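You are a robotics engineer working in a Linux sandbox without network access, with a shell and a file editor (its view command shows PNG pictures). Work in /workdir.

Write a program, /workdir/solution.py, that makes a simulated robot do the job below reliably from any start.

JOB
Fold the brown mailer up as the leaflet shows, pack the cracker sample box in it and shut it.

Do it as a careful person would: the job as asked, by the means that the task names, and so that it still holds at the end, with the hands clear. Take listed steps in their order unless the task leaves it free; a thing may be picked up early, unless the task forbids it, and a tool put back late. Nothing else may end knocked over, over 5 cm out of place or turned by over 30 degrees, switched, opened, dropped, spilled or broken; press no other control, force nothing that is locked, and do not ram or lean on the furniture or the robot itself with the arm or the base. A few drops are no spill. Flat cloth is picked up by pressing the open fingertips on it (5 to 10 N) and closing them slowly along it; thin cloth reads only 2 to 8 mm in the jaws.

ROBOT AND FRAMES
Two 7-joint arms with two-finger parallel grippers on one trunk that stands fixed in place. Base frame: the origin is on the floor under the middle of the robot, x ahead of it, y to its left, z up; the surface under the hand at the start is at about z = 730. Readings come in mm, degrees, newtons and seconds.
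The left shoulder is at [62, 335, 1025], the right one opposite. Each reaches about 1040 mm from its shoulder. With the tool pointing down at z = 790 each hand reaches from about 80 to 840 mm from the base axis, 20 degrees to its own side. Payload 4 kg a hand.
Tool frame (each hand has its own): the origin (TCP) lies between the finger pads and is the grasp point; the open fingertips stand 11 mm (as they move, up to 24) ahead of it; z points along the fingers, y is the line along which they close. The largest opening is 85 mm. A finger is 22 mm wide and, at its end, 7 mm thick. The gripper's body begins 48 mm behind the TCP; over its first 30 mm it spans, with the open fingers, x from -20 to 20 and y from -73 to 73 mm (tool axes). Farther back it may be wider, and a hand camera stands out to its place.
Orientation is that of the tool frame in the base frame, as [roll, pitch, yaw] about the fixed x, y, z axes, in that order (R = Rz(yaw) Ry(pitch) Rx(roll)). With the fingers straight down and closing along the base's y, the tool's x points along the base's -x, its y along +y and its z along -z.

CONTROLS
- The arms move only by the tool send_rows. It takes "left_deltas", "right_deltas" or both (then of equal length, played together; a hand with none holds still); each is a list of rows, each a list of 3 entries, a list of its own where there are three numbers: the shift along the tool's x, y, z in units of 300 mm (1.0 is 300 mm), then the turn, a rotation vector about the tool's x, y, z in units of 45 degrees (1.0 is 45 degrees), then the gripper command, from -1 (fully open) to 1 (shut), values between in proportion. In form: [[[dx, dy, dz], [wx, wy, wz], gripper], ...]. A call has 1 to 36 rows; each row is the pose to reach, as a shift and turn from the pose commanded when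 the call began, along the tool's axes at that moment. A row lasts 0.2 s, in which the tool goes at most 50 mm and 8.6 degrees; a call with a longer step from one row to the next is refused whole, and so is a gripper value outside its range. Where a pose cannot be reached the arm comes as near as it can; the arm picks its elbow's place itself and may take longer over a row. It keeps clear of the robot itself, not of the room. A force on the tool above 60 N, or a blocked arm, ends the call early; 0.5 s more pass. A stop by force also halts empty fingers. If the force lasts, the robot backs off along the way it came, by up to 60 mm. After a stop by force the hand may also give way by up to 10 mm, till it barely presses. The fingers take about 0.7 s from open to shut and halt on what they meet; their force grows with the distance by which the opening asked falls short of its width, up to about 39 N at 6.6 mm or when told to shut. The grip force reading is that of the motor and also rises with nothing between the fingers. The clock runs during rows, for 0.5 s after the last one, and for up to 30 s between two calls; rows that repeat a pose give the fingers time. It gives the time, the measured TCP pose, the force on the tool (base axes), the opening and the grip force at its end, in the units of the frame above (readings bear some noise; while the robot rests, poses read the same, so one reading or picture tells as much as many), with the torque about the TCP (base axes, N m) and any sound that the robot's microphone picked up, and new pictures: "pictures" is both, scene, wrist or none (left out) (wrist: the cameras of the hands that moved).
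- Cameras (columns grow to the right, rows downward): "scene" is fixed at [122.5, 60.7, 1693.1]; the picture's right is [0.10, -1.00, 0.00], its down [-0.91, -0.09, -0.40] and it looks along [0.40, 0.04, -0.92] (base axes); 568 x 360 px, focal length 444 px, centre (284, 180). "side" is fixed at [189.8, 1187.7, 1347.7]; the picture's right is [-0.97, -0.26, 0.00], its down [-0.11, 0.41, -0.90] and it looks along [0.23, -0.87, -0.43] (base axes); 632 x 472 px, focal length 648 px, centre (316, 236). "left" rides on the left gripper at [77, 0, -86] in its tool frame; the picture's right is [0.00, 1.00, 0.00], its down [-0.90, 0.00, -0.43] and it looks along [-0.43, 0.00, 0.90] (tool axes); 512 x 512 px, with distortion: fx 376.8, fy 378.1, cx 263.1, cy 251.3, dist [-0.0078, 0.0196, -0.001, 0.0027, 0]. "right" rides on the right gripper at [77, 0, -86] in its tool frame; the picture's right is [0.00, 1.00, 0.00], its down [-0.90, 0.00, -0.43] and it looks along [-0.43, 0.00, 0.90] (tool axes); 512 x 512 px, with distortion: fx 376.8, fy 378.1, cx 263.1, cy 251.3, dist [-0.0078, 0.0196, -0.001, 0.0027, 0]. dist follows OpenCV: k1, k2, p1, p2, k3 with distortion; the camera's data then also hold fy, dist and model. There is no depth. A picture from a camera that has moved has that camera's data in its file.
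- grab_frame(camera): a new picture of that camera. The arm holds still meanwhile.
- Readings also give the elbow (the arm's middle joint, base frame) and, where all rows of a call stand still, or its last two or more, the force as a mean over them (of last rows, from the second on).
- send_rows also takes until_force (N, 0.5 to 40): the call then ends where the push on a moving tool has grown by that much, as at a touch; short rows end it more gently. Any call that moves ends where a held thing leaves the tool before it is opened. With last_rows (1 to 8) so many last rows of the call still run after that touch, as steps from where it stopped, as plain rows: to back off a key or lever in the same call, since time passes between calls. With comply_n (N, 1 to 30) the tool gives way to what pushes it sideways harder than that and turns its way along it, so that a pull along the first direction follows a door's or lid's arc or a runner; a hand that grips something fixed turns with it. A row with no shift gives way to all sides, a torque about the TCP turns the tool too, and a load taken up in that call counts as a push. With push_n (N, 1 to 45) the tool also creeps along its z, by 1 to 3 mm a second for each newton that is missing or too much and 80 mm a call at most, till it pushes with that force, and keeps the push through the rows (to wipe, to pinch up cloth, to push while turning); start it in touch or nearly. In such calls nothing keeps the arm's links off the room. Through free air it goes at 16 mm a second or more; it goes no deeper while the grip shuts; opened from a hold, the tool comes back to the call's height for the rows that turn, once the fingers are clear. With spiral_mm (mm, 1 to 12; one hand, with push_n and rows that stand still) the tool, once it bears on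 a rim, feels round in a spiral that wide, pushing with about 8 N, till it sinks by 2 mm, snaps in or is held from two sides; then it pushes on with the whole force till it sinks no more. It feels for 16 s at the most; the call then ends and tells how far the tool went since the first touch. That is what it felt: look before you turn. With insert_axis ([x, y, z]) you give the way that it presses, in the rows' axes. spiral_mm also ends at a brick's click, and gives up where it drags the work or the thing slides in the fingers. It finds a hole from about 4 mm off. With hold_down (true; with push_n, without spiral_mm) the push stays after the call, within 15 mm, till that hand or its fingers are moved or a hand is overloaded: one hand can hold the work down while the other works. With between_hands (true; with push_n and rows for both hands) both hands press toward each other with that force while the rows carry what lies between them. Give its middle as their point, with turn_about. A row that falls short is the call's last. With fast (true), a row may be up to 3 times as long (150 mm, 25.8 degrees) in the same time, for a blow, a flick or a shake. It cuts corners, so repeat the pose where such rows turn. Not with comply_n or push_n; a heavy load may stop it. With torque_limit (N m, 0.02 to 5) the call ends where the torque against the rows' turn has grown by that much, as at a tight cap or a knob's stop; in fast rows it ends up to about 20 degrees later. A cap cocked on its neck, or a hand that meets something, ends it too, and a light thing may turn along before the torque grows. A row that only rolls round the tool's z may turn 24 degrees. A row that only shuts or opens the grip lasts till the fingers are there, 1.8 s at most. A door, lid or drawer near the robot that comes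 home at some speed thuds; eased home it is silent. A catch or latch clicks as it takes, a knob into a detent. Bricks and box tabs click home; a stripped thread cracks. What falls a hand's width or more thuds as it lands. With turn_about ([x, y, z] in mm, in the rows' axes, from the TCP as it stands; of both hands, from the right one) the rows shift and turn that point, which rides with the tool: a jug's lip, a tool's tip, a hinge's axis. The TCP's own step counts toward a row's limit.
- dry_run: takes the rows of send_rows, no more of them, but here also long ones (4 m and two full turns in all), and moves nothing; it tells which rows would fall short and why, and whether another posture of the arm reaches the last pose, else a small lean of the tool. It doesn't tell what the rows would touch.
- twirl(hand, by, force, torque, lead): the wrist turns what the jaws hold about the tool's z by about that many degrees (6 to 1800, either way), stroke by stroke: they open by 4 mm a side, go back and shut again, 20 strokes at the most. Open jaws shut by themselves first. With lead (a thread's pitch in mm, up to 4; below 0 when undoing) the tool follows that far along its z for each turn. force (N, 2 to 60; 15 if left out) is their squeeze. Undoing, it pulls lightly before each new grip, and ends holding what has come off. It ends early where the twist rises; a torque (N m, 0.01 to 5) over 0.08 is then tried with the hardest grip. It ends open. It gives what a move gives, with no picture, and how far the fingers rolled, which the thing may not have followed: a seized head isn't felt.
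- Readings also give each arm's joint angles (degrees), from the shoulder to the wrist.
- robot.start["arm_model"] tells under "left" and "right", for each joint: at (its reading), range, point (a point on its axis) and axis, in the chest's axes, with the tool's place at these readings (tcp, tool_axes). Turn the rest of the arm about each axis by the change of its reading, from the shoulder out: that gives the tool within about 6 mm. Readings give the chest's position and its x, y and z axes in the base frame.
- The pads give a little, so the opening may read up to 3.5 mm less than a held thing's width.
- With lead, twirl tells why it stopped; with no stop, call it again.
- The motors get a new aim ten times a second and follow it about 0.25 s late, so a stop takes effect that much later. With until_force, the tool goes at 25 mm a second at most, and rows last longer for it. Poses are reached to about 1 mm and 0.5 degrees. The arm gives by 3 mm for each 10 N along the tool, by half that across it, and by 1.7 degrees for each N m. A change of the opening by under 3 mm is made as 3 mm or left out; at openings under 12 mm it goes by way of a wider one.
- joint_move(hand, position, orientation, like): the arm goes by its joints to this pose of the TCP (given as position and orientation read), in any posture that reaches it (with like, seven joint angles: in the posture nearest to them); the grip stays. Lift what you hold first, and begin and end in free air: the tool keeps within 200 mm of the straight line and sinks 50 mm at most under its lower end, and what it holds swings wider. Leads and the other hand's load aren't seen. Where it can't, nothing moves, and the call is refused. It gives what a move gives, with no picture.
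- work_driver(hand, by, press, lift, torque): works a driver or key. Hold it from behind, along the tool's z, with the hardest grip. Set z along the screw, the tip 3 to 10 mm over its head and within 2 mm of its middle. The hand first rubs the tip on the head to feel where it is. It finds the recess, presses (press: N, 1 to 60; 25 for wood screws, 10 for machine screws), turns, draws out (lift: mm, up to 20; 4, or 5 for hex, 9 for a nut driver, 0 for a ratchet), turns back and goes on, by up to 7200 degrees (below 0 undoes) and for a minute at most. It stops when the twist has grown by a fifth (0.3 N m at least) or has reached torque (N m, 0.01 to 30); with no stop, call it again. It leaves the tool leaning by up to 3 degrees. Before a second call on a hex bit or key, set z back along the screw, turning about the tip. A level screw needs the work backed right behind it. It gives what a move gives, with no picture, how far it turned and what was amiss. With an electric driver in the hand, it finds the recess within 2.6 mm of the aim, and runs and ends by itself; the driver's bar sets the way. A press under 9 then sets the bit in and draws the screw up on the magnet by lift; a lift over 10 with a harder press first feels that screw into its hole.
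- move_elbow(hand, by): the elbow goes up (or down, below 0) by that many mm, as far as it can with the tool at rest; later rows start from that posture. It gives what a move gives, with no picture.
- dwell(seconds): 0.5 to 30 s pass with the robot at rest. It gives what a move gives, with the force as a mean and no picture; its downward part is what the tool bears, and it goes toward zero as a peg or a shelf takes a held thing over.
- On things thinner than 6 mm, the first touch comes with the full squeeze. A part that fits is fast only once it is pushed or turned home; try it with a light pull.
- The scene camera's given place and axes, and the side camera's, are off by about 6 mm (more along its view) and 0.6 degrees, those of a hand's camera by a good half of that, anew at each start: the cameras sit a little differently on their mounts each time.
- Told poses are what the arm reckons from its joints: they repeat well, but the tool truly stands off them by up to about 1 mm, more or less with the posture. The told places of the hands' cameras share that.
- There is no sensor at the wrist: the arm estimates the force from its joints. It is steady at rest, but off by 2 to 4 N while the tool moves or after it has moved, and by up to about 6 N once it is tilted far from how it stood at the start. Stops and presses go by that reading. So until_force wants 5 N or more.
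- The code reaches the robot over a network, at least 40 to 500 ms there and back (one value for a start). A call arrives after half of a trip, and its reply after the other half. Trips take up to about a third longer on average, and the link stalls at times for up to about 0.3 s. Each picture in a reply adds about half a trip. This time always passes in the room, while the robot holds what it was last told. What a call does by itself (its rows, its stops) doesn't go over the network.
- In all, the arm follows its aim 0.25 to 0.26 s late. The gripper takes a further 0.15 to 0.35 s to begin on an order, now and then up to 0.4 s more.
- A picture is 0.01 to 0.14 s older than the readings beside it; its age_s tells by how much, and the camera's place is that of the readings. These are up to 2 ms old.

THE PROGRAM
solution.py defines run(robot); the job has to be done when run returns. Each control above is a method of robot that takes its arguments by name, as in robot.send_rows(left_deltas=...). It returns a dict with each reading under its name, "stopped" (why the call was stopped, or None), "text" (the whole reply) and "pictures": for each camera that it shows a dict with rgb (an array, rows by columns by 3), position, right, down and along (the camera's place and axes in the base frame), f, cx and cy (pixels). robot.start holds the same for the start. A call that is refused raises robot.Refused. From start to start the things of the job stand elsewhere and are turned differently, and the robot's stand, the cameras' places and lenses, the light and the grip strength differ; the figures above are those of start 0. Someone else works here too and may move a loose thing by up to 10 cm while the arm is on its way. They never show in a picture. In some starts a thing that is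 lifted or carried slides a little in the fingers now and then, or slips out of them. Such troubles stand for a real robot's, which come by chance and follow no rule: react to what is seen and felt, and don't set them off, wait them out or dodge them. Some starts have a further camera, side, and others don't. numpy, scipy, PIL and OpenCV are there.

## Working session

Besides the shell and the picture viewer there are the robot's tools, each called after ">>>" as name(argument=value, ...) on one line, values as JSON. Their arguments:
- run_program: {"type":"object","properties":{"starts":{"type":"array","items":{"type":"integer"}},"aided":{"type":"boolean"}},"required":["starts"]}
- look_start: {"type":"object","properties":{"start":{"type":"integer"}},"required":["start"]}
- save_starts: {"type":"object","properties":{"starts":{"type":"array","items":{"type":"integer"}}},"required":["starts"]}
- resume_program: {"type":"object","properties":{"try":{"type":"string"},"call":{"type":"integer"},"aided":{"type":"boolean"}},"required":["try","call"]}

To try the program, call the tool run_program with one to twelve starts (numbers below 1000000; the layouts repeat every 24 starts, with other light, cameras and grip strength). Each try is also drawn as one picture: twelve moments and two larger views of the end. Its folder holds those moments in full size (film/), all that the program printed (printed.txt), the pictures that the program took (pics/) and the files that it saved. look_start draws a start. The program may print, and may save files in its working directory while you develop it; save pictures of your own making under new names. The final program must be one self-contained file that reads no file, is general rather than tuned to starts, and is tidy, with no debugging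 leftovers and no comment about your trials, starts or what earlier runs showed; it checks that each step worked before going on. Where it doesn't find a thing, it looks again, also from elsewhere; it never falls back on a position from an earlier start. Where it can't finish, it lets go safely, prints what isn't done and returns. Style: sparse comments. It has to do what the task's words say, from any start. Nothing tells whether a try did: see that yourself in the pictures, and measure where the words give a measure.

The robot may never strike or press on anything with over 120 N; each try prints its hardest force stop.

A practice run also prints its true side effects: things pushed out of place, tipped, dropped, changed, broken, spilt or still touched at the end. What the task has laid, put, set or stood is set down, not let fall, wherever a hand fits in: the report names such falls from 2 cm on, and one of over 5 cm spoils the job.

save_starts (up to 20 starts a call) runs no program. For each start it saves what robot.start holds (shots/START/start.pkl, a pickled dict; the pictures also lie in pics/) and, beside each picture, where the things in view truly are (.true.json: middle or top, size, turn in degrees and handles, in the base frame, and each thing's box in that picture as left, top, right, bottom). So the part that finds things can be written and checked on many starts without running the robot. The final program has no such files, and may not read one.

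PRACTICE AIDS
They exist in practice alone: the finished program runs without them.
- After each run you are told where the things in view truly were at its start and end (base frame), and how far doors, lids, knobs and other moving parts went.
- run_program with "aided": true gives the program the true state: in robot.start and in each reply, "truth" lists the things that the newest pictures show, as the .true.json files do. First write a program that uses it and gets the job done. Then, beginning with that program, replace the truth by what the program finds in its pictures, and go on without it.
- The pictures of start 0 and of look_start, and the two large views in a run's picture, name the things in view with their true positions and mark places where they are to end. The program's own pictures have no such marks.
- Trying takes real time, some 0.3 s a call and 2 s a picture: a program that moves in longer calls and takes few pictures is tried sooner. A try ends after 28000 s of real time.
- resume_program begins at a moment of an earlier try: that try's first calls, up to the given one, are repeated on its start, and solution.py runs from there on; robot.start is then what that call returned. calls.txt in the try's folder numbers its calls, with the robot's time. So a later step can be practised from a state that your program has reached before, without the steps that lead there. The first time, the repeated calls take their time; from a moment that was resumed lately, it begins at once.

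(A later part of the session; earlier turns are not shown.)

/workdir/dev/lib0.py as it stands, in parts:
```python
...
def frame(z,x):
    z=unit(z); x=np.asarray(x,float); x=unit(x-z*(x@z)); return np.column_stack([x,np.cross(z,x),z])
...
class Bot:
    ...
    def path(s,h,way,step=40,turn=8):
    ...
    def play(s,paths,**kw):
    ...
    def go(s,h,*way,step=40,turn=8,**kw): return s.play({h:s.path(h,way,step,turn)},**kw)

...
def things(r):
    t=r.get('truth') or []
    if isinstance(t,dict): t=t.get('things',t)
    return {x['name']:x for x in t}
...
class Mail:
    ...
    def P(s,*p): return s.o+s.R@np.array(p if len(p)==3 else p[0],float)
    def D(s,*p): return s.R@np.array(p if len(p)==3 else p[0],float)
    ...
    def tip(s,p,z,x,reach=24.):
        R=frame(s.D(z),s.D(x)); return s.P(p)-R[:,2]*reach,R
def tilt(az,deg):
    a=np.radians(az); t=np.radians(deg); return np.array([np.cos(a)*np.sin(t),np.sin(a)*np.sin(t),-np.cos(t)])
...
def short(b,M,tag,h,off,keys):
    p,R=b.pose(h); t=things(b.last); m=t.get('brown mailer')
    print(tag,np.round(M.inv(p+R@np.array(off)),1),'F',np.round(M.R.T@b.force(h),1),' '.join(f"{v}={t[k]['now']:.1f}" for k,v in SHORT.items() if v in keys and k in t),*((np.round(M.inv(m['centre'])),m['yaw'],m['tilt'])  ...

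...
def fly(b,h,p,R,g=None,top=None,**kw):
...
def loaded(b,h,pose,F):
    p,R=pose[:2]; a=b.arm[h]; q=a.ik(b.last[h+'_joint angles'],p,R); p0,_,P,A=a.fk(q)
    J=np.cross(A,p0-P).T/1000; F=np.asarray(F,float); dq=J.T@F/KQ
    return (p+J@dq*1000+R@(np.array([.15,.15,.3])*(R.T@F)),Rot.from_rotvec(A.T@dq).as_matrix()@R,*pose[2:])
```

```bash
cd /workdir; cat > dev/e7.py <<'EOF'
def run(robot):
    b=Bot(robot); m=things(robot.start)['brown mailer']; M=Mail(*m['centre'][:2],m['yaw'])
    zl=tilt(-25,35); X=[0,1,0]
    R=frame(M.D(tilt(90,3)),M.D(1,0,0)); s=np.sign(R[:,1]@M.D(0,-1,0)); off=np.array([0,s*42.5,11.])
    at=lambda y,z:(M.P(40,y,z)-R@off,R,85)
    fly(b,'right',*at(-125,30))
    fly(b,'left',*M.tip([25,30,25],zl,X),0)
    H=M.tip([25,30,4.5],zl,X)
    b.play({'left':b.path('left',[H,loaded(b,'left',H,[0,0,-38])],step=10),'right':b.path('right',[at(-122,6),at(-117,-1)],step=15)},pictures='wrist')
    def arc(a,N=0,D=0,dz=0):
        t=np.radians(a)
        return loaded(b,'right',at(-61.4-53*np.cos(t),53*np.sin(t)-dz),M.D(0,np.cos(t),-np.sin(t))*N-[0,0,D])
    b.go('right',arc(0,18,8),arc(0,18,8),*[arc(a,20) for a in (4,8,14,20,26,32,36)],step=6); short(b,M,'lift','right',off,('F',))
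    b.go('right',at(-122,25),at(-122,0),step=15); short(b,M,'rest','right',off,('F',))
    a0=things(b.last)['brown mailer front wall']['now']
    if a0<3: return
    dz=53*np.sin(np.radians(a0))
    def face(a,r=40):
        t=np.radians(a); return at(-61.4+3-r*np.cos(t)-1.3*np.sin(t),1.3+r*np.sin(t)-1.3*np.cos(t))
    b.go('right',*[arc(a,8,0,dz) for a in np.linspace(a0,50,5)],face(70),face(90),face(110),face(125),step=12); short(b,M,'125','right',off,('F',))
    b.go('left',M.tip([25,30,15],zl,X),M.tip([-30,40,30],zl,X))
    b.go('right',face(140),face(155),face(170),loaded(b,'right',face(178),[0,0,-22]),(None,None),step=12); short(b,M,'flat','right',off,('F',))
    b.go('right',face(150),face(120),face(90),face(65),at(-90,70),step=25); short(b,M,'rest','right',off,('F',))
    H=M.tip([-40,20,4.5],zl,X)
    b.play({'left':b.path('left',[H,loaded(b,'left',H,[0,0,-25])],step=12),'right':b.path('right',[at(-130,70),at(-130,30)])})
    b.go('right',at(-170,28),step=15); short(b,M,'open','right',off,('F',))
    b.go('right',at(-130,30),at(-130,70)); short(b,M,'rest','right',off,('F',))
EOF
cat dev/lib0.py dev/e7.py > solution.py
```

```text
(no output)
```

>>> run_program(starts=[5,29,53,20,7], aided=true)

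```text
start 5: the program ran to its end; ended at 27 s after 12 calls; force stops 0; side effects: mailer is still touched; picture: runs/016_start5/film.png
truly, at the start (base frame, mm): brown mailer middle [601.0, -102.0, 731.0], turned -83.0 degrees; cracker sample box middle [317.0, -142.0, 744.0], turned -154.0 degrees; brown mailer inside top [605.0, -101.0, 733.0], turned -83.0 degrees; mailer leaflet middle [692.0, -435.0, 863.0], turned -154.0 degrees; brown mailer right inner wall middle [622.0, -285.0, 731.0], turned to 0.0 degrees (shut 90.0, open 0.0); brown mailer right wall top middle [618.0, -256.0, 731.0], turned to 0.0 degrees (shut 90.0, open 0.0); brown mailer right front ear middle [528.0, -233.0, 731.0], turned to -0.0 degrees (shut 90.0, open 0.0); brown mailer right outer wall middle [615.0, -226.0, 731.0], turned to 0.0 degrees (shut 90.0, open 0.0); brown mailer left front ear middle [501.0, 10.0, 731.0], turned to -0.0 degrees (shut 90.0, open 0.0); brown mailer right back ear middle [701.0, -213.0, 731.0], turned to 0.0 degrees (shut 90.0, open 0.0); brown mailer left inner wall middle [580.0, 81.0, 731.0], turned to 0.0 degrees (shut 90.0, open 0.0); brown mailer left wall top middle [583.0, 52.0, 731.0], turned to 0.0 degrees (shut 90.0, open 0.0); brown mailer front wall middle [514.0, -112.0, 731.0], turned to 0.0 degrees (shut 90.0, open 0.0); brown mailer left outer wall middle [587.0, 22.0, 731.0], turned to 0.0 degrees (shut 90.0, open 0.0); brown mailer right lid wing middle [788.0, -187.0, 731.0], turned to 0.0 degrees (shut 90.0, open 0.0); brown mailer back wall middle [688.0, -92.0, 731.0], turned to -0.0 degrees (shut 90.0, open 0.0)
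truly, at the end (base frame, mm): brown mailer middle [666.0, -88.0, 731.0], turned -78.0 degrees; cracker sample box middle [317.0, -142.0, 744.0], turned -154.0 degrees; brown mailer inside top [670.0, -87.0, 733.0], turned -78.0 degrees; brown mailer front wall middle [591.0, -104.0, 753.0], turned to 55.6 degrees (shut 90.0, open 0.0); brown mailer left front ear middle [567.0, 16.0, 752.0], turned to 0.0 degrees (shut 90.0, open 0.0); brown mailer left outer wall middle [640.0, 34.0, 732.0], turned to 0.0 degrees (shut 90.0, open 0.0); brown mailer left wall top middle [634.0, 64.0, 732.0], turned to 0.0 degrees (shut 90.0, open 0.0); brown mailer back wall middle [752.0, -70.0, 731.0], turned to -0.0 degrees (shut 90.0, open 0.0); brown mailer right front ear middle [617.0, -223.0, 752.0], turned to 0.0 degrees (shut 90.0, open 0.0); brown mailer left inner wall middle [628.0, 92.0, 732.0], turned to -0.0 degrees (shut 90.0, open 0.0); brown mailer left back ear middle [726.0, 49.0, 732.0], turned to 0.1 degrees (shut 90.0, open 0.0); brown mailer right outer wall middle [692.0, -210.0, 732.0], turned to 0.0 degrees (shut 90.0, open 0.0); brown mailer right wall top middle [698.0, -240.0, 732.0], turned to -0.0 degrees (shut 90.0, open 0.0); brown mailer right back ear middle [776.0, -190.0, 732.0], turned to 0.1 degrees (shut 90.0, open 0.0); brown mailer lid middle [837.0, -52.0, 732.0], turned to 0.0 degrees (shut 90.0, open 0.0); brown mailer left lid wing middle [817.0, 52.0, 732.0], turned to 0.0 degrees (shut 90.0, open 0.0)
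truly, parts that move: brown mailer right inner wall turns from 90 (shut) to 0 (open) degrees: 0 at the start, 0 to 0 on the way, 0 at the end; brown mailer right wall top turns from 90 (shut) to 0 (open) degrees: 0 at the start, 0 to 0 on the way, -0 at the end; brown mailer right front ear turns from 90 (shut) to 0 (open) degrees: -0 at the start, -0 to -0 on the way, 0 at the end; brown mailer right outer wall turns from 90 (shut) to 0 (open) degrees: 0 at the start, 0 to 0.1 on the way, 0 at the end; brown mailer left front ear turns from 90 (shut) to 0 (open) degrees: -0 at the start, -0 to -0 on the way, 0 at the end; brown mailer right back ear turns from 90 (shut) to 0 (open) degrees: 0 at the start, 0 to 0.1 on the way, 0.1 at the end; brown mailer left inner wall turns from 90 (shut) to 0 (open) degrees: 0 at the start, 0 to 0 on the way, -0 at the end; brown mailer left wall top turns from 90 (shut) to 0 (open) degrees: 0 at the start, 0 to 0 on the way, 0 at the end
fly right [ 41.  46.  31. 100. -34.  40. -75.] [40.5, 46.1, 30.2, 99.8, -33.0, 40.1, -76.1]
fly left [ 26.  72.  11.  42. -49.  71.  -7.] [26.2, 72.6, 10.6, 40.8, -48.2, 71.6, -8.0]
lift [  41.3 -104.    25.7] F [  1.3 -12.2  -0.4] F=29.6 [-1.  3.  1.] -83.0 0
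rest [  40.  -122.5   -0.4] F [-0.2 -1.2 -0.4] F=8.9 [-1.  3.  1.] -83.0 0
125 [ 41.9 -39.9  36.5] F [ 2.6 -8.2  4.7] F=116.6 [-1.  4.  1.] -82.0 0
flat [ 39.7 -23.   -1.1] F [-2.5 -2.5 15.6] F=55.6 [-6. 66.  1.] -78.0 0
rest [ 39.8 -90.8  69.9] F [ 1.  -0.4  0.3] F=55.6 [-6. 66.  2.] -78.0 0
open [  39.6 -169.8   27.9] F [ 1.  -1.5  1.3] F=55.6 [-6. 66.  1.] -78.0 0
rest [  39.5 -130.5   70.2] F [-0.9 -1.5  0.2] F=55.6 [-6. 66.  1.] -78.0 0

start 29: the program ran to its end; ended at 29 s after 12 calls; force stops 0; side effects: mailer is still touched; picture: runs/016_start29/film.png
truly, at the start (base frame, mm): brown mailer middle [601.0, -102.0, 731.0], turned -83.0 degrees; cracker sample box middle [317.0, -142.0, 744.0], turned -154.0 degrees; brown mailer inside top [605.0, -101.0, 733.0], turned -83.0 degrees; brown mailer left inner wall middle [580.0, 81.0, 731.0], turned to 0.0 degrees (shut 90.0, open 0.0); brown mailer left wall top middle [583.0, 52.0, 731.0], turned to 0.0 degrees (shut 90.0, open 0.0); brown mailer left outer wall middle [587.0, 22.0, 731.0], turned to 0.0 degrees (shut 90.0, open 0.0); brown mailer left front ear middle [501.0, 10.0, 731.0], turned to -0.0 degrees (shut 90.0, open 0.0); mailer leaflet middle [692.0, -435.0, 863.0], turned -154.0 degrees; brown mailer left back ear middle [673.0, 29.0, 731.0], turned to 0.0 degrees (shut 90.0, open 0.0); brown mailer right front ear middle [528.0, -233.0, 731.0], turned to -0.0 degrees (shut 90.0, open 0.0); brown mailer right inner wall middle [622.0, -285.0, 731.0], turned to 0.0 degrees (shut 90.0, open 0.0); brown mailer front wall middle [514.0, -112.0, 731.0], turned to 0.0 degrees (shut 90.0, open 0.0); brown mailer right wall top middle [618.0, -256.0, 731.0],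 turned to 0.0 degrees (shut 90.0, open 0.0); brown mailer right outer wall middle [615.0, -226.0, 731.0], turned to 0.0 degrees (shut 90.0, open 0.0); brown mailer left lid wing middle [764.0, 24.0, 731.0], turned to 0.0 degrees (shut 90.0, open 0.0); brown mailer back wall middle [688.0, -92.0, 731.0], turned to -0.0 degrees (shut 90.0, open 0.0)
truly, at the end (base frame, mm): brown mailer middle [667.0, -86.0, 731.0], turned -76.0 degrees; cracker sample box middle [317.0, -142.0, 744.0], turned -154.0 degrees; brown mailer inside top [671.0, -85.0, 733.0], turned -76.0 degrees; brown mailer front wall middle [592.0, -104.0, 752.0], turned to 52.2 degrees (shut 90.0, open 0.0); brown mailer left front ear middle [563.0, 15.0, 751.0], turned to 0.0 degrees (shut 90.0, open 0.0); brown mailer left outer wall middle [637.0, 36.0, 732.0], turned to 0.0 degrees (shut 90.0, open 0.0); brown mailer left wall top middle [630.0, 65.0, 732.0], turned to 0.0 degrees (shut 90.0, open 0.0); brown mailer back wall middle [753.0, -65.0, 731.0], turned to -0.0 degrees (shut 90.0, open 0.0); brown mailer right front ear middle [621.0, -222.0, 751.0], turned to 0.0 degrees (shut 90.0, open 0.0); brown mailer left inner wall middle [623.0, 93.0, 732.0], turned to -0.0 degrees (shut 90.0, open 0.0); brown mailer left back ear middle [722.0, 54.0, 732.0], turned to 0.1 degrees (shut 90.0, open 0.0); brown mailer right outer wall middle [697.0, -207.0, 732.0], turned to 0.0 degrees (shut 90.0, open 0.0); brown mailer right wall top middle [704.0, -236.0, 732.0], turned to -0.0 degrees (shut 90.0, open 0.0); brown mailer right back ear middle [780.0, -183.0, 732.0], turned to 0.1 degrees (shut 90.0, open 0.0); brown mailer lid middle [836.0, -44.0, 731.0], turned to 0.0 degrees (shut 90.0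, open 0.0); brown mailer left lid wing middle [813.0, 60.0, 732.0], turned to 0.0 degrees (shut 90.0, open 0.0)
truly, parts that move: brown mailer left inner wall turns from 90 (shut) to 0 (open) degrees: 0 at the start, 0 to 0 on the way, -0 at the end; brown mailer left wall top turns from 90 (shut) to 0 (open) degrees: 0 at the start, 0 to 0 on the way, 0 at the end; brown mailer left outer wall turns from 90 (shut) to 0 (open) degrees: 0 at the start, 0 to 0.1 on the way, 0 at the end; brown mailer left front ear turns from 90 (shut) to 0 (open) degrees: -0 at the start, -0 to -0 on the way, 0 at the end; brown mailer left back ear turns from 90 (shut) to 0 (open) degrees: 0 at the start, 0 to 0.1 on the way, 0.1 at the end; brown mailer right front ear turns from 90 (shut) to 0 (open) degrees: -0 at the start, -0 to -0 on the way, 0 at the end; brown mailer right inner wall turns from 90 (shut) to 0 (open) degrees: 0 at the start, 0 to 0 on the way, 0 at the end; brown mailer front wall turns from 90 (shut) to 0 (open) degrees: 0 at the start, 0 to 104.7 on the way, 52.2 at the end
fly right [ 40.  46.  29. 100. -32.  40. -77.] [39.1, 45.7, 28.2, 99.5, -31.0, 39.9, -77.8]
fly left [ 22.  72.  -2.  41. -36.  68. -11.] [21.8, 72.4, -4.0, 41.2, -34.3, 67.3, -11.9]
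lift [  41.  -104.5   25.6] F [ -0.4 -10.   -0.4] F=29.0 [-1.  2.  1.] -83.0 0
rest [  40.4 -123.2    0.1] F [-1.9  1.1  0.1] F=8.6 [-1.  2.  1.] -83.0 0
125 [ 38.5 -39.4  36.3] F [-0.8 -4.   3.4] F=104.7 [-5. 13.  1.] -82.0 0
flat [ 40.9 -22.4  -0.2] F [ 0.2 -1.4 14.9] F=52.2 [-8. 68.  1.] -76.0 0
rest [ 39.7 -91.3  70. ] F [ 0.1  0.9 -1.4] F=52.2 [-8. 68.  2.] -76.0 0
open [  39.8 -170.8   28.3] F [0.6 0.1 0.1] F=52.2 [-8. 67.  1.] -76.0 0
rest [  40.4 -130.4   70.2] F [ 0.3  2.  -0.9] F=52.2 [-8. 67.  1.] -76.0 0

start 53: the program ran to its end; ended at 33 s after 12 calls; force stops 0; side effects: mailer is still touched; mailer front is still touched; picture: runs/016_start53/film.png
truly, at the start (base frame, mm): brown mailer middle [601.0, -102.0, 731.0], turned -83.0 degrees; cracker sample box middle [317.0, -142.0, 744.0], turned -154.0 degrees; brown mailer inside top [605.0, -101.0, 733.0], turned -83.0 degrees; mailer leaflet middle [692.0, -435.0, 863.0], turned -154.0 degrees; brown mailer left inner wall middle [580.0, 81.0, 731.0], turned to 0.0 degrees (shut 90.0, open 0.0); brown mailer left wall top middle [583.0, 52.0, 731.0], turned to 0.0 degrees (shut 90.0, open 0.0); brown mailer right inner wall middle [622.0, -285.0, 731.0], turned to 0.0 degrees (shut 90.0, open 0.0); brown mailer right front ear middle [528.0, -233.0, 731.0], turned to -0.0 degrees (shut 90.0, open 0.0); brown mailer left outer wall middle [587.0, 22.0, 731.0], turned to 0.0 degrees (shut 90.0, open 0.0); brown mailer right wall top middle [618.0, -256.0, 731.0], turned to 0.0 degrees (shut 90.0, open 0.0); brown mailer left front ear middle [501.0, 10.0, 731.0], turned to -0.0 degrees (shut 90.0, open 0.0); brown mailer right outer wall middle [615.0, -226.0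, 731.0], turned to 0.0 degrees (shut 90.0, open 0.0); brown mailer left back ear middle [673.0, 29.0, 731.0], turned to 0.0 degrees (shut 90.0, open 0.0); brown mailer right back ear middle [701.0, -213.0, 731.0], turned to 0.0 degrees (shut 90.0, open 0.0); brown mailer front wall middle [514.0, -112.0, 731.0], turned to 0.0 degrees (shut 90.0, open 0.0); brown mailer left lid wing middle [764.0, 24.0, 731.0], turned to 0.0 degrees (shut 90.0, open 0.0)
truly, at the end (base frame, mm): brown mailer middle [682.0, -84.0, 731.0], turned -75.0 degrees; cracker sample box middle [317.0, -142.0, 744.0], turned -154.0 degrees; brown mailer inside top [685.0, -83.0, 733.0], turned -75.0 degrees; brown mailer front wall middle [600.0, -106.0, 744.0], turned to 28.8 degrees (shut 90.0, open 0.0); brown mailer left front ear middle [569.0, 12.0, 744.0], turned to 0.0 degrees (shut 90.0, open 0.0); brown mailer left outer wall middle [649.0, 37.0, 732.0], turned to 0.0 degrees (shut 90.0, open 0.0); brown mailer left wall top middle [641.0, 66.0, 732.0], turned to 0.0 degrees (shut 90.0, open 0.0); brown mailer left inner wall middle [633.0, 94.0, 732.0], turned to -0.0 degrees (shut 90.0, open 0.0); brown mailer back wall middle [767.0, -61.0, 731.0], turned to -0.0 degrees (shut 90.0, open 0.0); brown mailer right front ear middle [633.0, -223.0, 744.0], turned to 0.0 degrees (shut 90.0, open 0.0); brown mailer left back ear middle [733.0, 57.0, 732.0], turned to 0.1 degrees (shut 90.0, open 0.0); brown mailer right outer wall middle [714.0, -204.0, 732.0], turned to 0.0 degrees (shut 90.0, open 0.0); brown mailer right wall top middle [722.0, -233.0, 732.0], turned to -0.0 degrees (shut 90.0, open 0.0); brown mailer right back ear middle [797.0, -179.0, 732.0], turned to 0.1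 degrees (shut 90.0, open 0.0); brown mailer lid middle [850.0, -38.0, 732.0], turned to 0.0 degrees (shut 90.0, open 0.0); brown mailer left lid wing middle [824.0, 65.0, 732.0], turned to 0.1 degrees (shut 90.0, open 0.0)
truly, parts that move: brown mailer left inner wall turns from 90 (shut) to 0 (open) degrees: 0 at the start, 0 to 0 on the way, -0 at the end; brown mailer left wall top turns from 90 (shut) to 0 (open) degrees: 0 at the start, 0 to 0 on the way, 0 at the end; brown mailer right inner wall turns from 90 (shut) to 0 (open) degrees: 0 at the start, 0 to 0 on the way, -0 at the end; brown mailer right front ear turns from 90 (shut) to 0 (open) degrees: -0 at the start, -0 to -0 on the way, 0 at the end; brown mailer left outer wall turns from 90 (shut) to 0 (open) degrees: 0 at the start, 0 to 0.2 on the way, 0 at the end; brown mailer right wall top turns from 90 (shut) to 0 (open) degrees: 0 at the start, 0 to 0 on the way, -0 at the end; brown mailer left front ear turns from 90 (shut) to 0 (open) degrees: -0 at the start, -0 to -0 on the way, 0 at the end; brown mailer right outer wall turns from 90 (shut) to 0 (open) degrees: 0 at the start, 0 to 0.1 on the way, 0 at the end
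fly right [  24.   43.    3.   99.   -3.   35. -102.] [24.2, 43.3, 4.4, 99.0, -3.9, 35.1, -101.0]
fly left [ 24.  72.   1.  41. -40.  68. -10.] [23.3, 72.3, 0.8, 41.2, -38.7, 68.3, -10.9]
lift [  40.6 -104.    25.1] F [ -1.  -12.1   0.1] F=28.9 [0. 3. 1.] -83.0 0
rest [  40.1 -122.4    0.4] F [-0.5 -0.4  1.8] F=8.5 [0. 3. 1.] -83.0 0
125 [ 36.2 -57.7  38.5] F [ -0.8 -40.   18.1] F=78.9 [-4. 14.  1.] -82.0 0
flat [ 40.9 -22.5  -0.6] F [ 1.4 -3.1 16.3] F=28.7 [-8. 84.  1.] -75.0 0
rest [ 39.4 -90.4  69.8] F [-0.2 -0.6 -0.3] F=28.7 [-8. 84.  2.] -75.0 0
open [  39.2 -170.2   28.5] F [1.5 1.1 1.5] F=28.8 [-8. 83.  1.] -75.0 0
rest [  39.7 -130.4   69.3] F [-0.4 -0.6 -0.5] F=28.8 [-8. 83.  1.] -75.0 0

start 20: the program ran to its end; ended at 12 s after 3 calls; force stops 0; side effects: mailer is still touched; picture: runs/016_start20/film.png
truly, at the start (base frame, mm): brown mailer middle [634.0, -165.0, 731.0], turned -66.0 degrees; cracker sample box middle [387.0, -286.0, 744.0], turned -164.0 degrees; brown mailer inside top [638.0, -163.0, 733.0], turned -66.0 degrees; brown mailer left inner wall middle [559.0, 3.0, 731.0], turned to 0.0 degrees (shut 90.0, open 0.0); brown mailer left wall top middle [571.0, -23.0, 731.0], turned to 0.0 degrees (shut 90.0, open 0.0); brown mailer left front ear middle [505.0, -89.0, 731.0], turned to -0.0 degrees (shut 90.0, open 0.0); brown mailer left outer wall middle [583.0, -51.0, 731.0], turned to 0.0 degrees (shut 90.0, open 0.0); brown mailer right front ear middle [604.0, -312.0, 731.0], turned to -0.0 degrees (shut 90.0, open 0.0); mailer leaflet middle [799.0, -446.0, 863.0], turned -149.0 degrees; brown mailer left back ear middle [664.0, -18.0, 731.0], turned to 0.0 degrees (shut 90.0, open 0.0); brown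 mailer right inner wall middle [709.0, -333.0, 731.0], turned to 0.0 degrees (shut 90.0, open 0.0); brown mailer right wall top middle [697.0, -307.0, 731.0], turned to 0.0 degrees (shut 90.0, open 0.0); brown mailer right outer wall middle [685.0, -279.0, 731.0], turned to 0.0 degrees (shut 90.0, open 0.0); brown mailer front wall middle [554.0, -201.0, 731.0], turned to 0.0 degrees (shut 90.0, open 0.0); brown mailer left lid wing middle [752.0, 4.0, 731.0], turned to 0.0 degrees (shut 90.0, open 0.0); brown mailer back wall middle [715.0, -129.0, 731.0], turned to -0.0 degrees (shut 90.0, open 0.0)
truly, at the end (base frame, mm): brown mailer middle [635.0, -166.0, 731.0], turned -66.0 degrees; cracker sample box middle [387.0, -286.0, 744.0], turned -164.0 degrees; brown mailer inside top [639.0, -164.0, 733.0], turned -66.0 degrees; brown mailer front wall middle [555.0, -201.0, 732.0], turned to 0.0 degrees (shut 90.0, open 0.0); brown mailer back wall middle [716.0, -130.0, 732.0], turned to 0.0 degrees (shut 90.0, open 0.0); brown mailer right front ear middle [605.0, -313.0, 732.0], turned to 0.0 degrees (shut 90.0, open 0.0); brown mailer right outer wall middle [686.0, -280.0, 732.0], turned to 0.0 degrees (shut 90.0, open 0.0); brown mailer right back ear middle [764.0, -242.0, 732.0], turned to 0.0 degrees (shut 90.0, open 0.0); brown mailer right wall top middle [698.0, -307.0, 732.0], turned to -0.0 degrees (shut 90.0, open 0.0); brown mailer lid middle [794.0, -95.0, 732.0], turned to 0.0 degrees (shut 90.0, open 0.0); brown mailer left outer wall middle [584.0, -52.0, 732.0], turned to 0.0 degrees (shut 90.0, open 0.0); brown mailer left back ear middle [665.0, -19.0, 732.0], turned to 0.0 degrees (shut 90.0, open 0.0); brown mailer left front ear middle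 [506.0, -89.0, 732.0], turned to 0.0 degrees (shut 90.0, open 0.0); brown mailer right inner wall middle [710.0, -334.0, 732.0], turned to -0.0 degrees (shut 90.0, open 0.0); brown mailer right lid wing middle [839.0, -192.0, 732.0], turned to 0.0 degrees (shut 90.0, open 0.0); brown mailer left wall top middle [572.0, -24.0, 732.0], turned to -0.0 degrees (shut 90.0, open 0.0)
truly, parts that move: brown mailer left inner wall turns from 90 (shut) to 0 (open) degrees: 0 at the start, 0 to 0 on the way, 0 at the end; brown mailer left wall top turns from 90 (shut) to 0 (open) degrees: 0 at the start, 0 to 0 on the way, -0 at the end; brown mailer left front ear turns from 90 (shut) to 0 (open) degrees: -0 at the start, -0 to -0 on the way, 0 at the end; brown mailer left outer wall turns from 90 (shut) to 0 (open) degrees: 0 at the start, 0 to 0 on the way, 0 at the end; brown mailer right front ear turns from 90 (shut) to 0 (open) degrees: -0 at the start, -0 to -0 on the way, 0 at the end; brown mailer left back ear turns from 90 (shut) to 0 (open) degrees: 0 at the start, 0 to 0 on the way, 0 at the end; brown mailer right inner wall turns from 90 (shut) to 0 (open) degrees: 0 at the start, 0 to 0 on the way, -0 at the end; brown mailer right wall top turns from 90 (shut) to 0 (open) degrees: 0 at the start, 0 to 0 on the way, -0 at the end
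fly right [ 16.  46.  10.  94. -13.  39. -65.] [16.6, 45.7, 10.7, 93.6, -13.0, 39.0, -65.4]
fly left [ 30.  72.   9.  41. -48.  59. -25.] [29.0, 72.7, 7.1, 40.1, -45.7, 58.8, -25.9]
   >> stops so far: 1
STOPPED stopped in row 7 (left hand): the arm was blocked (hand on something outside); the command

start 7: the program ran to its end; ended at 36 s after 12 calls; force stops 0; side effects: mailer is still touched; picture: runs/016_start7/film.png
truly, at the start (base frame, mm): brown mailer middle [592.0, 5.0, 731.0], turned -68.0 degrees; cracker sample box middle [527.0, -300.0, 744.0], turned 114.0 degrees; brown mailer inside top [595.0, 7.0, 733.0], turned -68.0 degrees; brown mailer left wall top middle [532.0, 148.0, 731.0], turned to 0.0 degrees (shut 90.0, open 0.0); brown mailer left inner wall middle [521.0, 176.0, 731.0], turned to 0.0 degrees (shut 90.0, open 0.0); brown mailer left outer wall middle [544.0, 121.0, 731.0], turned to 0.0 degrees (shut 90.0, open 0.0); brown mailer left front ear middle [465.0, 85.0, 731.0], turned to -0.0 degrees (shut 90.0, open 0.0); brown mailer left back ear middle [625.0, 151.0, 731.0], turned to 0.0 degrees (shut 90.0, open 0.0); brown mailer front wall middle [510.0, -28.0, 731.0], turned to 0.0 degrees (shut 90.0, open 0.0); brown mailer back wall middle [673.0, 39.0, 731.0], turned to -0.0 degrees (shut 90.0, open 0.0); brown mailer left lid wing middle [714.0, 171.0, 731.0], turned to 0.0 degrees (shut 90.0, open 0.0); brown mailer right front ear middle [558.0, -141.0, 731.0], turned to -0.0 degrees (shut 90.0, open 0.0); mailer leaflet middle [746.0, -389.0, 863.0], turned -150.0 degrees; brown mailer lid middle [753.0, 72.0, 731.0], turned to -0.0 degrees (shut 90.0, open 0.0); brown mailer right inner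 wall middle [662.0, -165.0, 731.0], turned to 0.0 degrees (shut 90.0, open 0.0); brown mailer right wall top middle [651.0, -138.0, 731.0], turned to 0.0 degrees (shut 90.0, open 0.0)
truly, at the end (base frame, mm): brown mailer middle [662.0, 43.0, 731.0], turned -61.0 degrees; cracker sample box middle [527.0, -300.0, 744.0], turned 114.0 degrees; brown mailer inside top [666.0, 45.0, 733.0], turned -61.0 degrees; brown mailer front wall middle [590.0, 3.0, 747.0], turned to 36.5 degrees (shut 90.0, open 0.0); brown mailer left front ear middle [532.0, 110.0, 747.0], turned to 0.0 degrees (shut 90.0, open 0.0); brown mailer left outer wall middle [602.0, 153.0, 732.0], turned to 0.0 degrees (shut 90.0, open 0.0); brown mailer left wall top middle [587.0, 179.0, 732.0], turned to -0.0 degrees (shut 90.0, open 0.0); brown mailer back wall middle [739.0, 86.0, 731.0], turned to -0.0 degrees (shut 90.0, open 0.0); brown mailer left inner wall middle [573.0, 204.0, 732.0], turned to -0.0 degrees (shut 90.0, open 0.0); brown mailer right front ear middle [650.0, -103.0, 747.0], turned to 0.0 degrees (shut 90.0, open 0.0); brown mailer left back ear middle [679.0, 192.0, 732.0], turned to 0.1 degrees (shut 90.0, open 0.0); brown mailer right outer wall middle [723.0, -66.0, 732.0], turned to 0.0 degrees (shut 90.0, open 0.0); brown mailer right wall top middle [737.0, -92.0, 732.0], turned to -0.0 degrees (shut 90.0, open 0.0); brown mailer right back ear middle [797.0, -22.0, 732.0], turned to 0.1 degrees (shut 90.0, open 0.0); brown mailer lid middle [815.0, 128.0, 732.0], turned to 0.0 degrees (shut 90.0, open 0.0); brown mailer left lid wing middle [765.0, 222.0, 732.0], turned to 0.0 degrees (shut 90.0, open 0.0)
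truly, parts that move: brown mailer left wall top turns from 90 (shut) to 0 (open) degrees: 0 at the start, 0 to 0 on the way, -0 at the end; brown mailer left inner wall turns from 90 (shut) to 0 (open) degrees: 0 at the start, 0 to 0 on the way, -0 at the end; brown mailer left outer wall turns from 90 (shut) to 0 (open) degrees: 0 at the start, 0 to 0.1 on the way, 0 at the end; brown mailer left front ear turns from 90 (shut) to 0 (open) degrees: -0 at the start, -0 to -0 on the way, 0 at the end; brown mailer left back ear turns from 90 (shut) to 0 (open) degrees: 0 at the start, 0 to 0.1 on the way, 0.1 at the end; brown mailer front wall turns from 90 (shut) to 0 (open) degrees: 0 at the start, 0 to 79.6 on the way, 36.5 at the end; brown mailer back wall turns from 90 (shut) to 0 (open) degrees: -0 at the start, -0 to -0 on the way, -0 at the end; brown mailer left lid wing turns from 90 (shut) to 0 (open) degrees: 0 at the start, 0 to 0 on the way, 0 at the end
fly right [  28.   47.   -3.   89.    4.   41. -101.] [27.8, 47.4, -3.1, 89.1, 4.1, 40.8, -101.0]
fly left [ 12.  60.  -4.  72. -43.  49.  -3.] [11.9, 60.0, -4.3, 71.8, -41.9, 49.6, -3.6]
lift [  40.5 -103.9   23.2] F [ -2.3 -11.6  -2.2] F=26.1 [0. 3. 1.] -67.0 0
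rest [  39.8 -121.3    0. ] F [-2.9  1.5  0.1] F=7.1 [0. 3. 1.] -67.0 0
125 [ 36.4 -51.7  38.2] F [ -2.6 -39.   16.1] F=79.6 [-4. 19.  1.] -66.0 0
flat [ 39.6 -21.7  -0.7] F [-4.3 -4.1 14.6] F=36.5 [-10.  80.   1.] -61.0 0
rest [ 40.  -90.1  69.3] F [-0.8  1.7 -0.5] F=36.5 [-9. 80.  2.] -61.0 0
open [  39.4 -169.6   28.4] F [-2.   1.4 -1.6] F=36.5 [-9. 79.  1.] -61.0 0
rest [  40.  -129.5   70.2] F [-2.2  1.4  0.2] F=36.5 [-9. 79.  1.] -61.0 0
```

```bash
cd /workdir; ls; ls dev runs v | head -100; cat dev/lib0.py
```

```text
dev
pics
runs
shots
solution.py
start0
v
dev:
e1.py
e2.py
e3.py
e4.py
e5.py
e6.py
e7.py
lib0.py
mont.py
rect.py

runs:
003_start0
004_start21
005_start21
006_start21
007_start22
008_start2
009_start5
010_start5
011_start5
012_start5
012_start7
013_start5
014_start5
015_start5
016_start20
016_start29
016_start5
016_start53
016_start7

v:
a.png
all0.png
all1.png
b.png
import numpy as np, cv2
np.set_printoptions(suppress=True,precision=1,linewidth=200)
from scipy.spatial.transform import Rotation as Rot

def unit(v):
    v=np.asarray(v,float); return v/np.linalg.norm(v)
def frame(z,x):
    z=unit(z); x=np.asarray(x,float); x=unit(x-z*(x@z)); return np.column_stack([x,np.cross(z,x),z])
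def rot(axis,deg): return Rot.from_rotvec(unit(axis)*np.radians(deg)).as_matrix()

class Bot:
    def __init__(s,robot):
        s.r=robot; s.last=robot.start; s.cmd={}; s.g={}
        for h in ('left','right'):
            s.cmd[h]=s.pose(h); s.g[h]=s.last[h+'_grip_width']
    def pose(s,h):
        return np.array(s.last[h+'_position'],float),Rot.from_euler('xyz',s.last[h+'_orientation'],degrees=True).as_matrix()
    def force(s,h): return np.array(s.last[h+'_contact_force'])
    def path(s,h,way,step=40,turn=8):
        p,R=s.cmd[h]; g=s.g[h]; out=[]
        for w in way:
            p1=p if w[0] is None else np.asarray(w[0],float); R1=R if w[1] is None else w[1]; g=g if len(w)<3 or w[2] is None else w[2]
            rv=Rot.from_matrix(R.T@R1).as_rotvec()
            n=max(1,int(np.ceil(max(np.linalg.norm(p1-p)/step,np.degrees(np.linalg.norm(rv))/turn)-1e-6)))
            for i in range(1,n+1): out.append((p+(p1-p)*i/n,R@Rot.from_rotvec(rv*i/n).as_matrix(),g))
            p,R=p1,R1
        return out
    def rows(s,h,path):
        p0,R0=s.cmd[h]
        return [[(R0.T@(p-p0)/300).tolist(),(Rot.from_matrix(R0.T@R).as_rotvec()/np.radians(45)).tolist(),float(np.clip(1-2*g/85,-1,1))] for p,R,g in path]
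    def play(s,paths,**kw):
        n=max(len(v) for v in paths.values())
        paths={h:v+[v[-1]]*(n-len(v)) for h,v in paths.items()}
        pics=kw.pop('pictures',None)
        for i in range(0,n,36):
            a={h+'_deltas':s.rows(h,v[i:i+36]) for h,v in paths.items()}
            if pics and i+36>=n: a['pictures']=pics
            s.last=s.r.send_rows(**a,**kw)
            for h,v in paths.items():
                e=v[min(i+36,n)-1]; s.cmd[h]=(e[0],e[1]); s.g[h]=e[2]
            for l in s.last['text'].split('\n'):
                if not l.startswith(('left_','right_','chest','time','truth','stopped','left joints','right joints')): print('   >>',l[:260])
            if s.last['stopped']:
                print('STOPPED',s.last['stopped'][:90])
                for h in paths: s.cmd[h]=s.pose(h)
                if 'as was asked' not in s.last['stopped']: raise SystemExit
                break
        return s.last
    def go(s,h,*way,step=40,turn=8,**kw): return s.play({h:s.path(h,way,step,turn)},**kw)

SHORT={'brown mailer '+a:b for a,b in {'front wall':'F','back wall':'B','lid':'L','tuck flap':'T','left front ear':'lfe','right front ear':'rfe','left back ear':'lbe','right back ear':'rbe','left outer wall':'lo','right outer wall':'ro','left wall top':'lt','right wall top':'rt','left inner wall':'li','right inner wall':'ri','left lid wing':'lw','right lid wing':'rw'}.items()}
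def things(r):
    t=r.get('truth') or []
    if isinstance(t,dict): t=t.get('things',t)
    return {x['name']:x for x in t}
def angles(r):
    t=things(r); s=' '.join(f"{v}={t[k]['now']:.0f}" for k,v in SHORT.items() if k in t)
    if 'brown mailer' in t: m=t['brown mailer']; s+=f" | {m['centre']} {m['yaw']} tilt {m['tilt']}"
    return s
class Mail:
    def __init__(s,x,y,yaw,z=730.):
        s.o=np.array([x,y,z],float); s.R=rot([0,0,1],yaw)
    def P(s,*p): return s.o+s.R@np.array(p if len(p)==3 else p[0],float)
    def D(s,*p): return s.R@np.array(p if len(p)==3 else p[0],float)
    def inv(s,p): return s.R.T@(np.asarray(p)-s.o)
    def tip(s,p,z,x,reach=24.):
        R=frame(s.D(z),s.D(x)); return s.P(p)-R[:,2]*reach,R
def tilt(az,deg):
    a=np.radians(az); t=np.radians(deg); return np.array([np.cos(a)*np.sin(t),np.sin(a)*np.sin(t),-np.cos(t)])
def show(b,M,tag,h,reach=24.):
    p,R=b.pose(h); print(tag,h,'tip',np.round(M.inv(p+R[:,2]*reach),1),'F',np.round(M.R.T@b.force(h),1),'w',b.last[h+'_grip_width'],angles(b.last))
def short(b,M,tag,h,off,keys):
    p,R=b.pose(h); t=things(b.last); m=t.get('brown mailer')
    print(tag,np.round(M.inv(p+R@np.array(off)),1),'F',np.round(M.R.T@b.force(h),1),' '.join(f"{v}={t[k]['now']:.1f}" for k,v in SHORT.items() if v in keys and k in t),*((np.round(M.inv(m['centre'])),m['yaw'],m['tilt']) if m else ()))

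def spin(a,t):
    K=np.array([[0,-a[2],a[1]],[a[2],0,-a[0]],[-a[1],a[0],0]]); return np.eye(3)+np.sin(t)*K+(1-np.cos(t))*K@K
class Arm:
    def __init__(s,start,h):
        m=start['arm_model'][h]; C=np.array(start['chest axes']).T; c=np.array(start['chest position'])
        s.at=np.array(m['at']); s.rng=np.array(m['range']); s.pt=np.array(m['point'])@C.T+c
        s.ax=np.array([unit(C@a) for a in m['axis']]); s.tcp=C@m['tcp']+c
        s.R=Rot.from_euler('xyz',start[h+'_orientation'],degrees=True).as_matrix() if np.abs(s.at-start[h+'_joint angles']).max()<.5 else C@np.array(m['tool_axes']).T
    def fk(s,q):
        R=np.eye(3); t=np.zeros(3); P=[]; A=[]
        for i in range(7):
            P.append(R@s.pt[i]+t); A.append(R@s.ax[i])
            Q=spin(s.ax[i],np.radians(q[i]-s.at[i])); t=R@(s.pt[i]-Q@s.pt[i])+t; R=R@Q
        return R@s.tcp+t,R@s.R,np.array(P),np.array(A)
    def ik(s,q,p,R,n=8):
        q=np.array(q,float)
        for _ in range(n):
            p0,R0,P,A=s.fk(q); e=np.r_[(p-p0)/300,Rot.from_matrix(R@R0.T).as_rotvec()]
            if e@e<1e-6: break
            J=np.vstack([np.cross(A,p0-P).T/300,A.T]); q+=np.degrees(J.T@np.linalg.solve(J@J.T+1e-3*np.eye(6),e))
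        return q
def fly(b,h,p,R,g=None,top=None,**kw):
    if not hasattr(b,'arm'): b.arm={k:Arm(b.r.start,k) for k in b.cmd}
    p0,R0=b.cmd[h]; z0,z1=R0[:,2],R[:,2]; ax=np.cross(z0,z1); an=np.arctan2(np.linalg.norm(ax),z0@z1); ax=unit(ax) if an>1e-6 else np.array([1.,0,0])
    D=(spin(ax,an)@R0).T@R; roll=np.arctan2(D[1,0],D[0,0]); best=None
    for r in (roll,roll-2*np.pi*np.sign(roll)):
        n=int(max(np.linalg.norm(p-p0)/45,np.degrees(np.hypot(r,an))/8))+1
        way=[(p0+(p-p0)*i/n,spin(ax,an*i/n)@R0@spin([0,0,1],r*i/n),g) for i in range(1,n+1)]
        q=b.last[h+'_joint angles']
        for w in way: q=b.arm[h].ik(q,w[0],w[1])
        if best is None or abs(q[6])<abs(best[0][6]): best=(q,way)
    r=b.go(h,*best[1],step=49,turn=8.5,**kw); print('fly',h,np.round(best[0]),r[h+'_joint angles']); return r

KQ=np.array([1200,1200,1200,1200,400,400,400.])
def loaded(b,h,pose,F):
    p,R=pose[:2]; a=b.arm[h]; q=a.ik(b.last[h+'_joint angles'],p,R); p0,_,P,A=a.fk(q)
    J=np.cross(A,p0-P).T/1000; F=np.asarray(F,float); dq=J.T@F/KQ
    return (p+J@dq*1000+R@(np.array([.15,.15,.3])*(R.T@F)),Rot.from_rotvec(A.T@dq).as_matrix()@R,*pose[2:])
```

```bash
cd /workdir; cat dev/e7.py; cat dev/rect.py; cat dev/mont.py
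```

```text
def run(robot):
    b=Bot(robot); m=things(robot.start)['brown mailer']; M=Mail(*m['centre'][:2],m['yaw'])
    zl=tilt(-25,35); X=[0,1,0]
    R=frame(M.D(tilt(90,3)),M.D(1,0,0)); s=np.sign(R[:,1]@M.D(0,-1,0)); off=np.array([0,s*42.5,11.])
    at=lambda y,z:(M.P(40,y,z)-R@off,R,85)
    fly(b,'right',*at(-125,30))
    fly(b,'left',*M.tip([25,30,25],zl,X),0)
    H=M.tip([25,30,4.5],zl,X)
    b.play({'left':b.path('left',[H,loaded(b,'left',H,[0,0,-38])],step=10),'right':b.path('right',[at(-122,6),at(-117,-1)],step=15)},pictures='wrist')
    def arc(a,N=0,D=0,dz=0):
        t=np.radians(a)
        return loaded(b,'right',at(-61.4-53*np.cos(t),53*np.sin(t)-dz),M.D(0,np.cos(t),-np.sin(t))*N-[0,0,D])
    b.go('right',arc(0,18,8),arc(0,18,8),*[arc(a,20) for a in (4,8,14,20,26,32,36)],step=6); short(b,M,'lift','right',off,('F',))
    b.go('right',at(-122,25),at(-122,0),step=15); short(b,M,'rest','right',off,('F',))
    a0=things(b.last)['brown mailer front wall']['now']
    if a0<3: return
    dz=53*np.sin(np.radians(a0))
    def face(a,r=40):
        t=np.radians(a); return at(-61.4+3-r*np.cos(t)-1.3*np.sin(t),1.3+r*np.sin(t)-1.3*np.cos(t))
    b.go('right',*[arc(a,8,0,dz) for a in np.linspace(a0,50,5)],face(70),face(90),face(110),face(125),step=12); short(b,M,'125','right',off,('F',))
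    b.go('left',M.tip([25,30,15],zl,X),M.tip([-30,40,30],zl,X))
    b.go('right',face(140),face(155),face(170),loaded(b,'right',face(178),[0,0,-22]),(None,None),step=12); short(b,M,'flat','right',off,('F',))
    b.go('right',face(150),face(120),face(90),face(65),at(-90,70),step=25); short(b,M,'rest','right',off,('F',))
    H=M.tip([-40,20,4.5],zl,X)
    b.play({'left':b.path('left',[H,loaded(b,'left',H,[0,0,-25])],step=12),'right':b.path('right',[at(-130,70),at(-130,30)])})
    b.go('right',at(-170,28),step=15); short(b,M,'open','right',off,('F',))
    b.go('right',at(-130,30),at(-130,70)); short(b,M,'rest','right',off,('F',))
import json,cv2,numpy as np
def load(f):
    c=json.load(open(f[:-4]+'.json')); c={k:(np.array(v) if isinstance(v,list) else v) for k,v in c.items()}
    c['rgb']=cv2.imread(f)[:,:,::-1].copy(); return c
def project(c,P):
    d=P-c['position']; z=d@c['along']; x=d@c['right']/z; y=d@c['down']/z
    if 'dist' in c:
        k1,k2,p1,p2,k3=c['dist']; r=x*x+y*y; s=1+k1*r+k2*r*r+k3*r**3
        x,y=x*s+2*p1*x*y+p2*(r+2*x*x),y*s+p1*(r+2*y*y)+2*p2*x*y
    return np.stack([c['cx']+c['f']*x,c['cy']+c.get('fy',c['f'])*y],-1)
def rect(c,o,yaw,xr,yr,res,z):
    xs=np.arange(xr[0],xr[1],res); ys=np.arange(yr[1],yr[0],-res); X,Y=np.meshgrid(xs,ys); a=np.radians(yaw)
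    P=np.stack([o[0]+X*np.cos(a)-Y*np.sin(a),o[1]+X*np.sin(a)+Y*np.cos(a),X*0+z],-1)
    uv=project(c,P).astype(np.float32)
    return cv2.remap(c['rgb'],uv[...,0],uv[...,1],cv2.INTER_CUBIC)
import sys,cv2,numpy as np,glob
out=sys.argv[1]; cols=int(sys.argv[2]); sc=float(sys.argv[3]); fs=sys.argv[4:]
ims=[]
for f in fs:
    im=cv2.imread(f); im=cv2.resize(im,None,fx=sc,fy=sc,interpolation=cv2.INTER_CUBIC if sc>1 else cv2.INTER_AREA)
    cv2.putText(im,f.split('/')[-1][:-4],(3,15),0,0.5,(0,255,255),1); ims.append(im)
H=max(i.shape[0] for i in ims); W=max(i.shape[1] for i in ims)
rows=(len(ims)+cols-1)//cols
M=np.zeros((rows*H,cols*W,3),np.uint8)
for k,im in enumerate(ims): M[k//cols*H:k//cols*H+im.shape[0],k%cols*W:k%cols*W+im.shape[1]]=im
cv2.imwrite(out,M)
```

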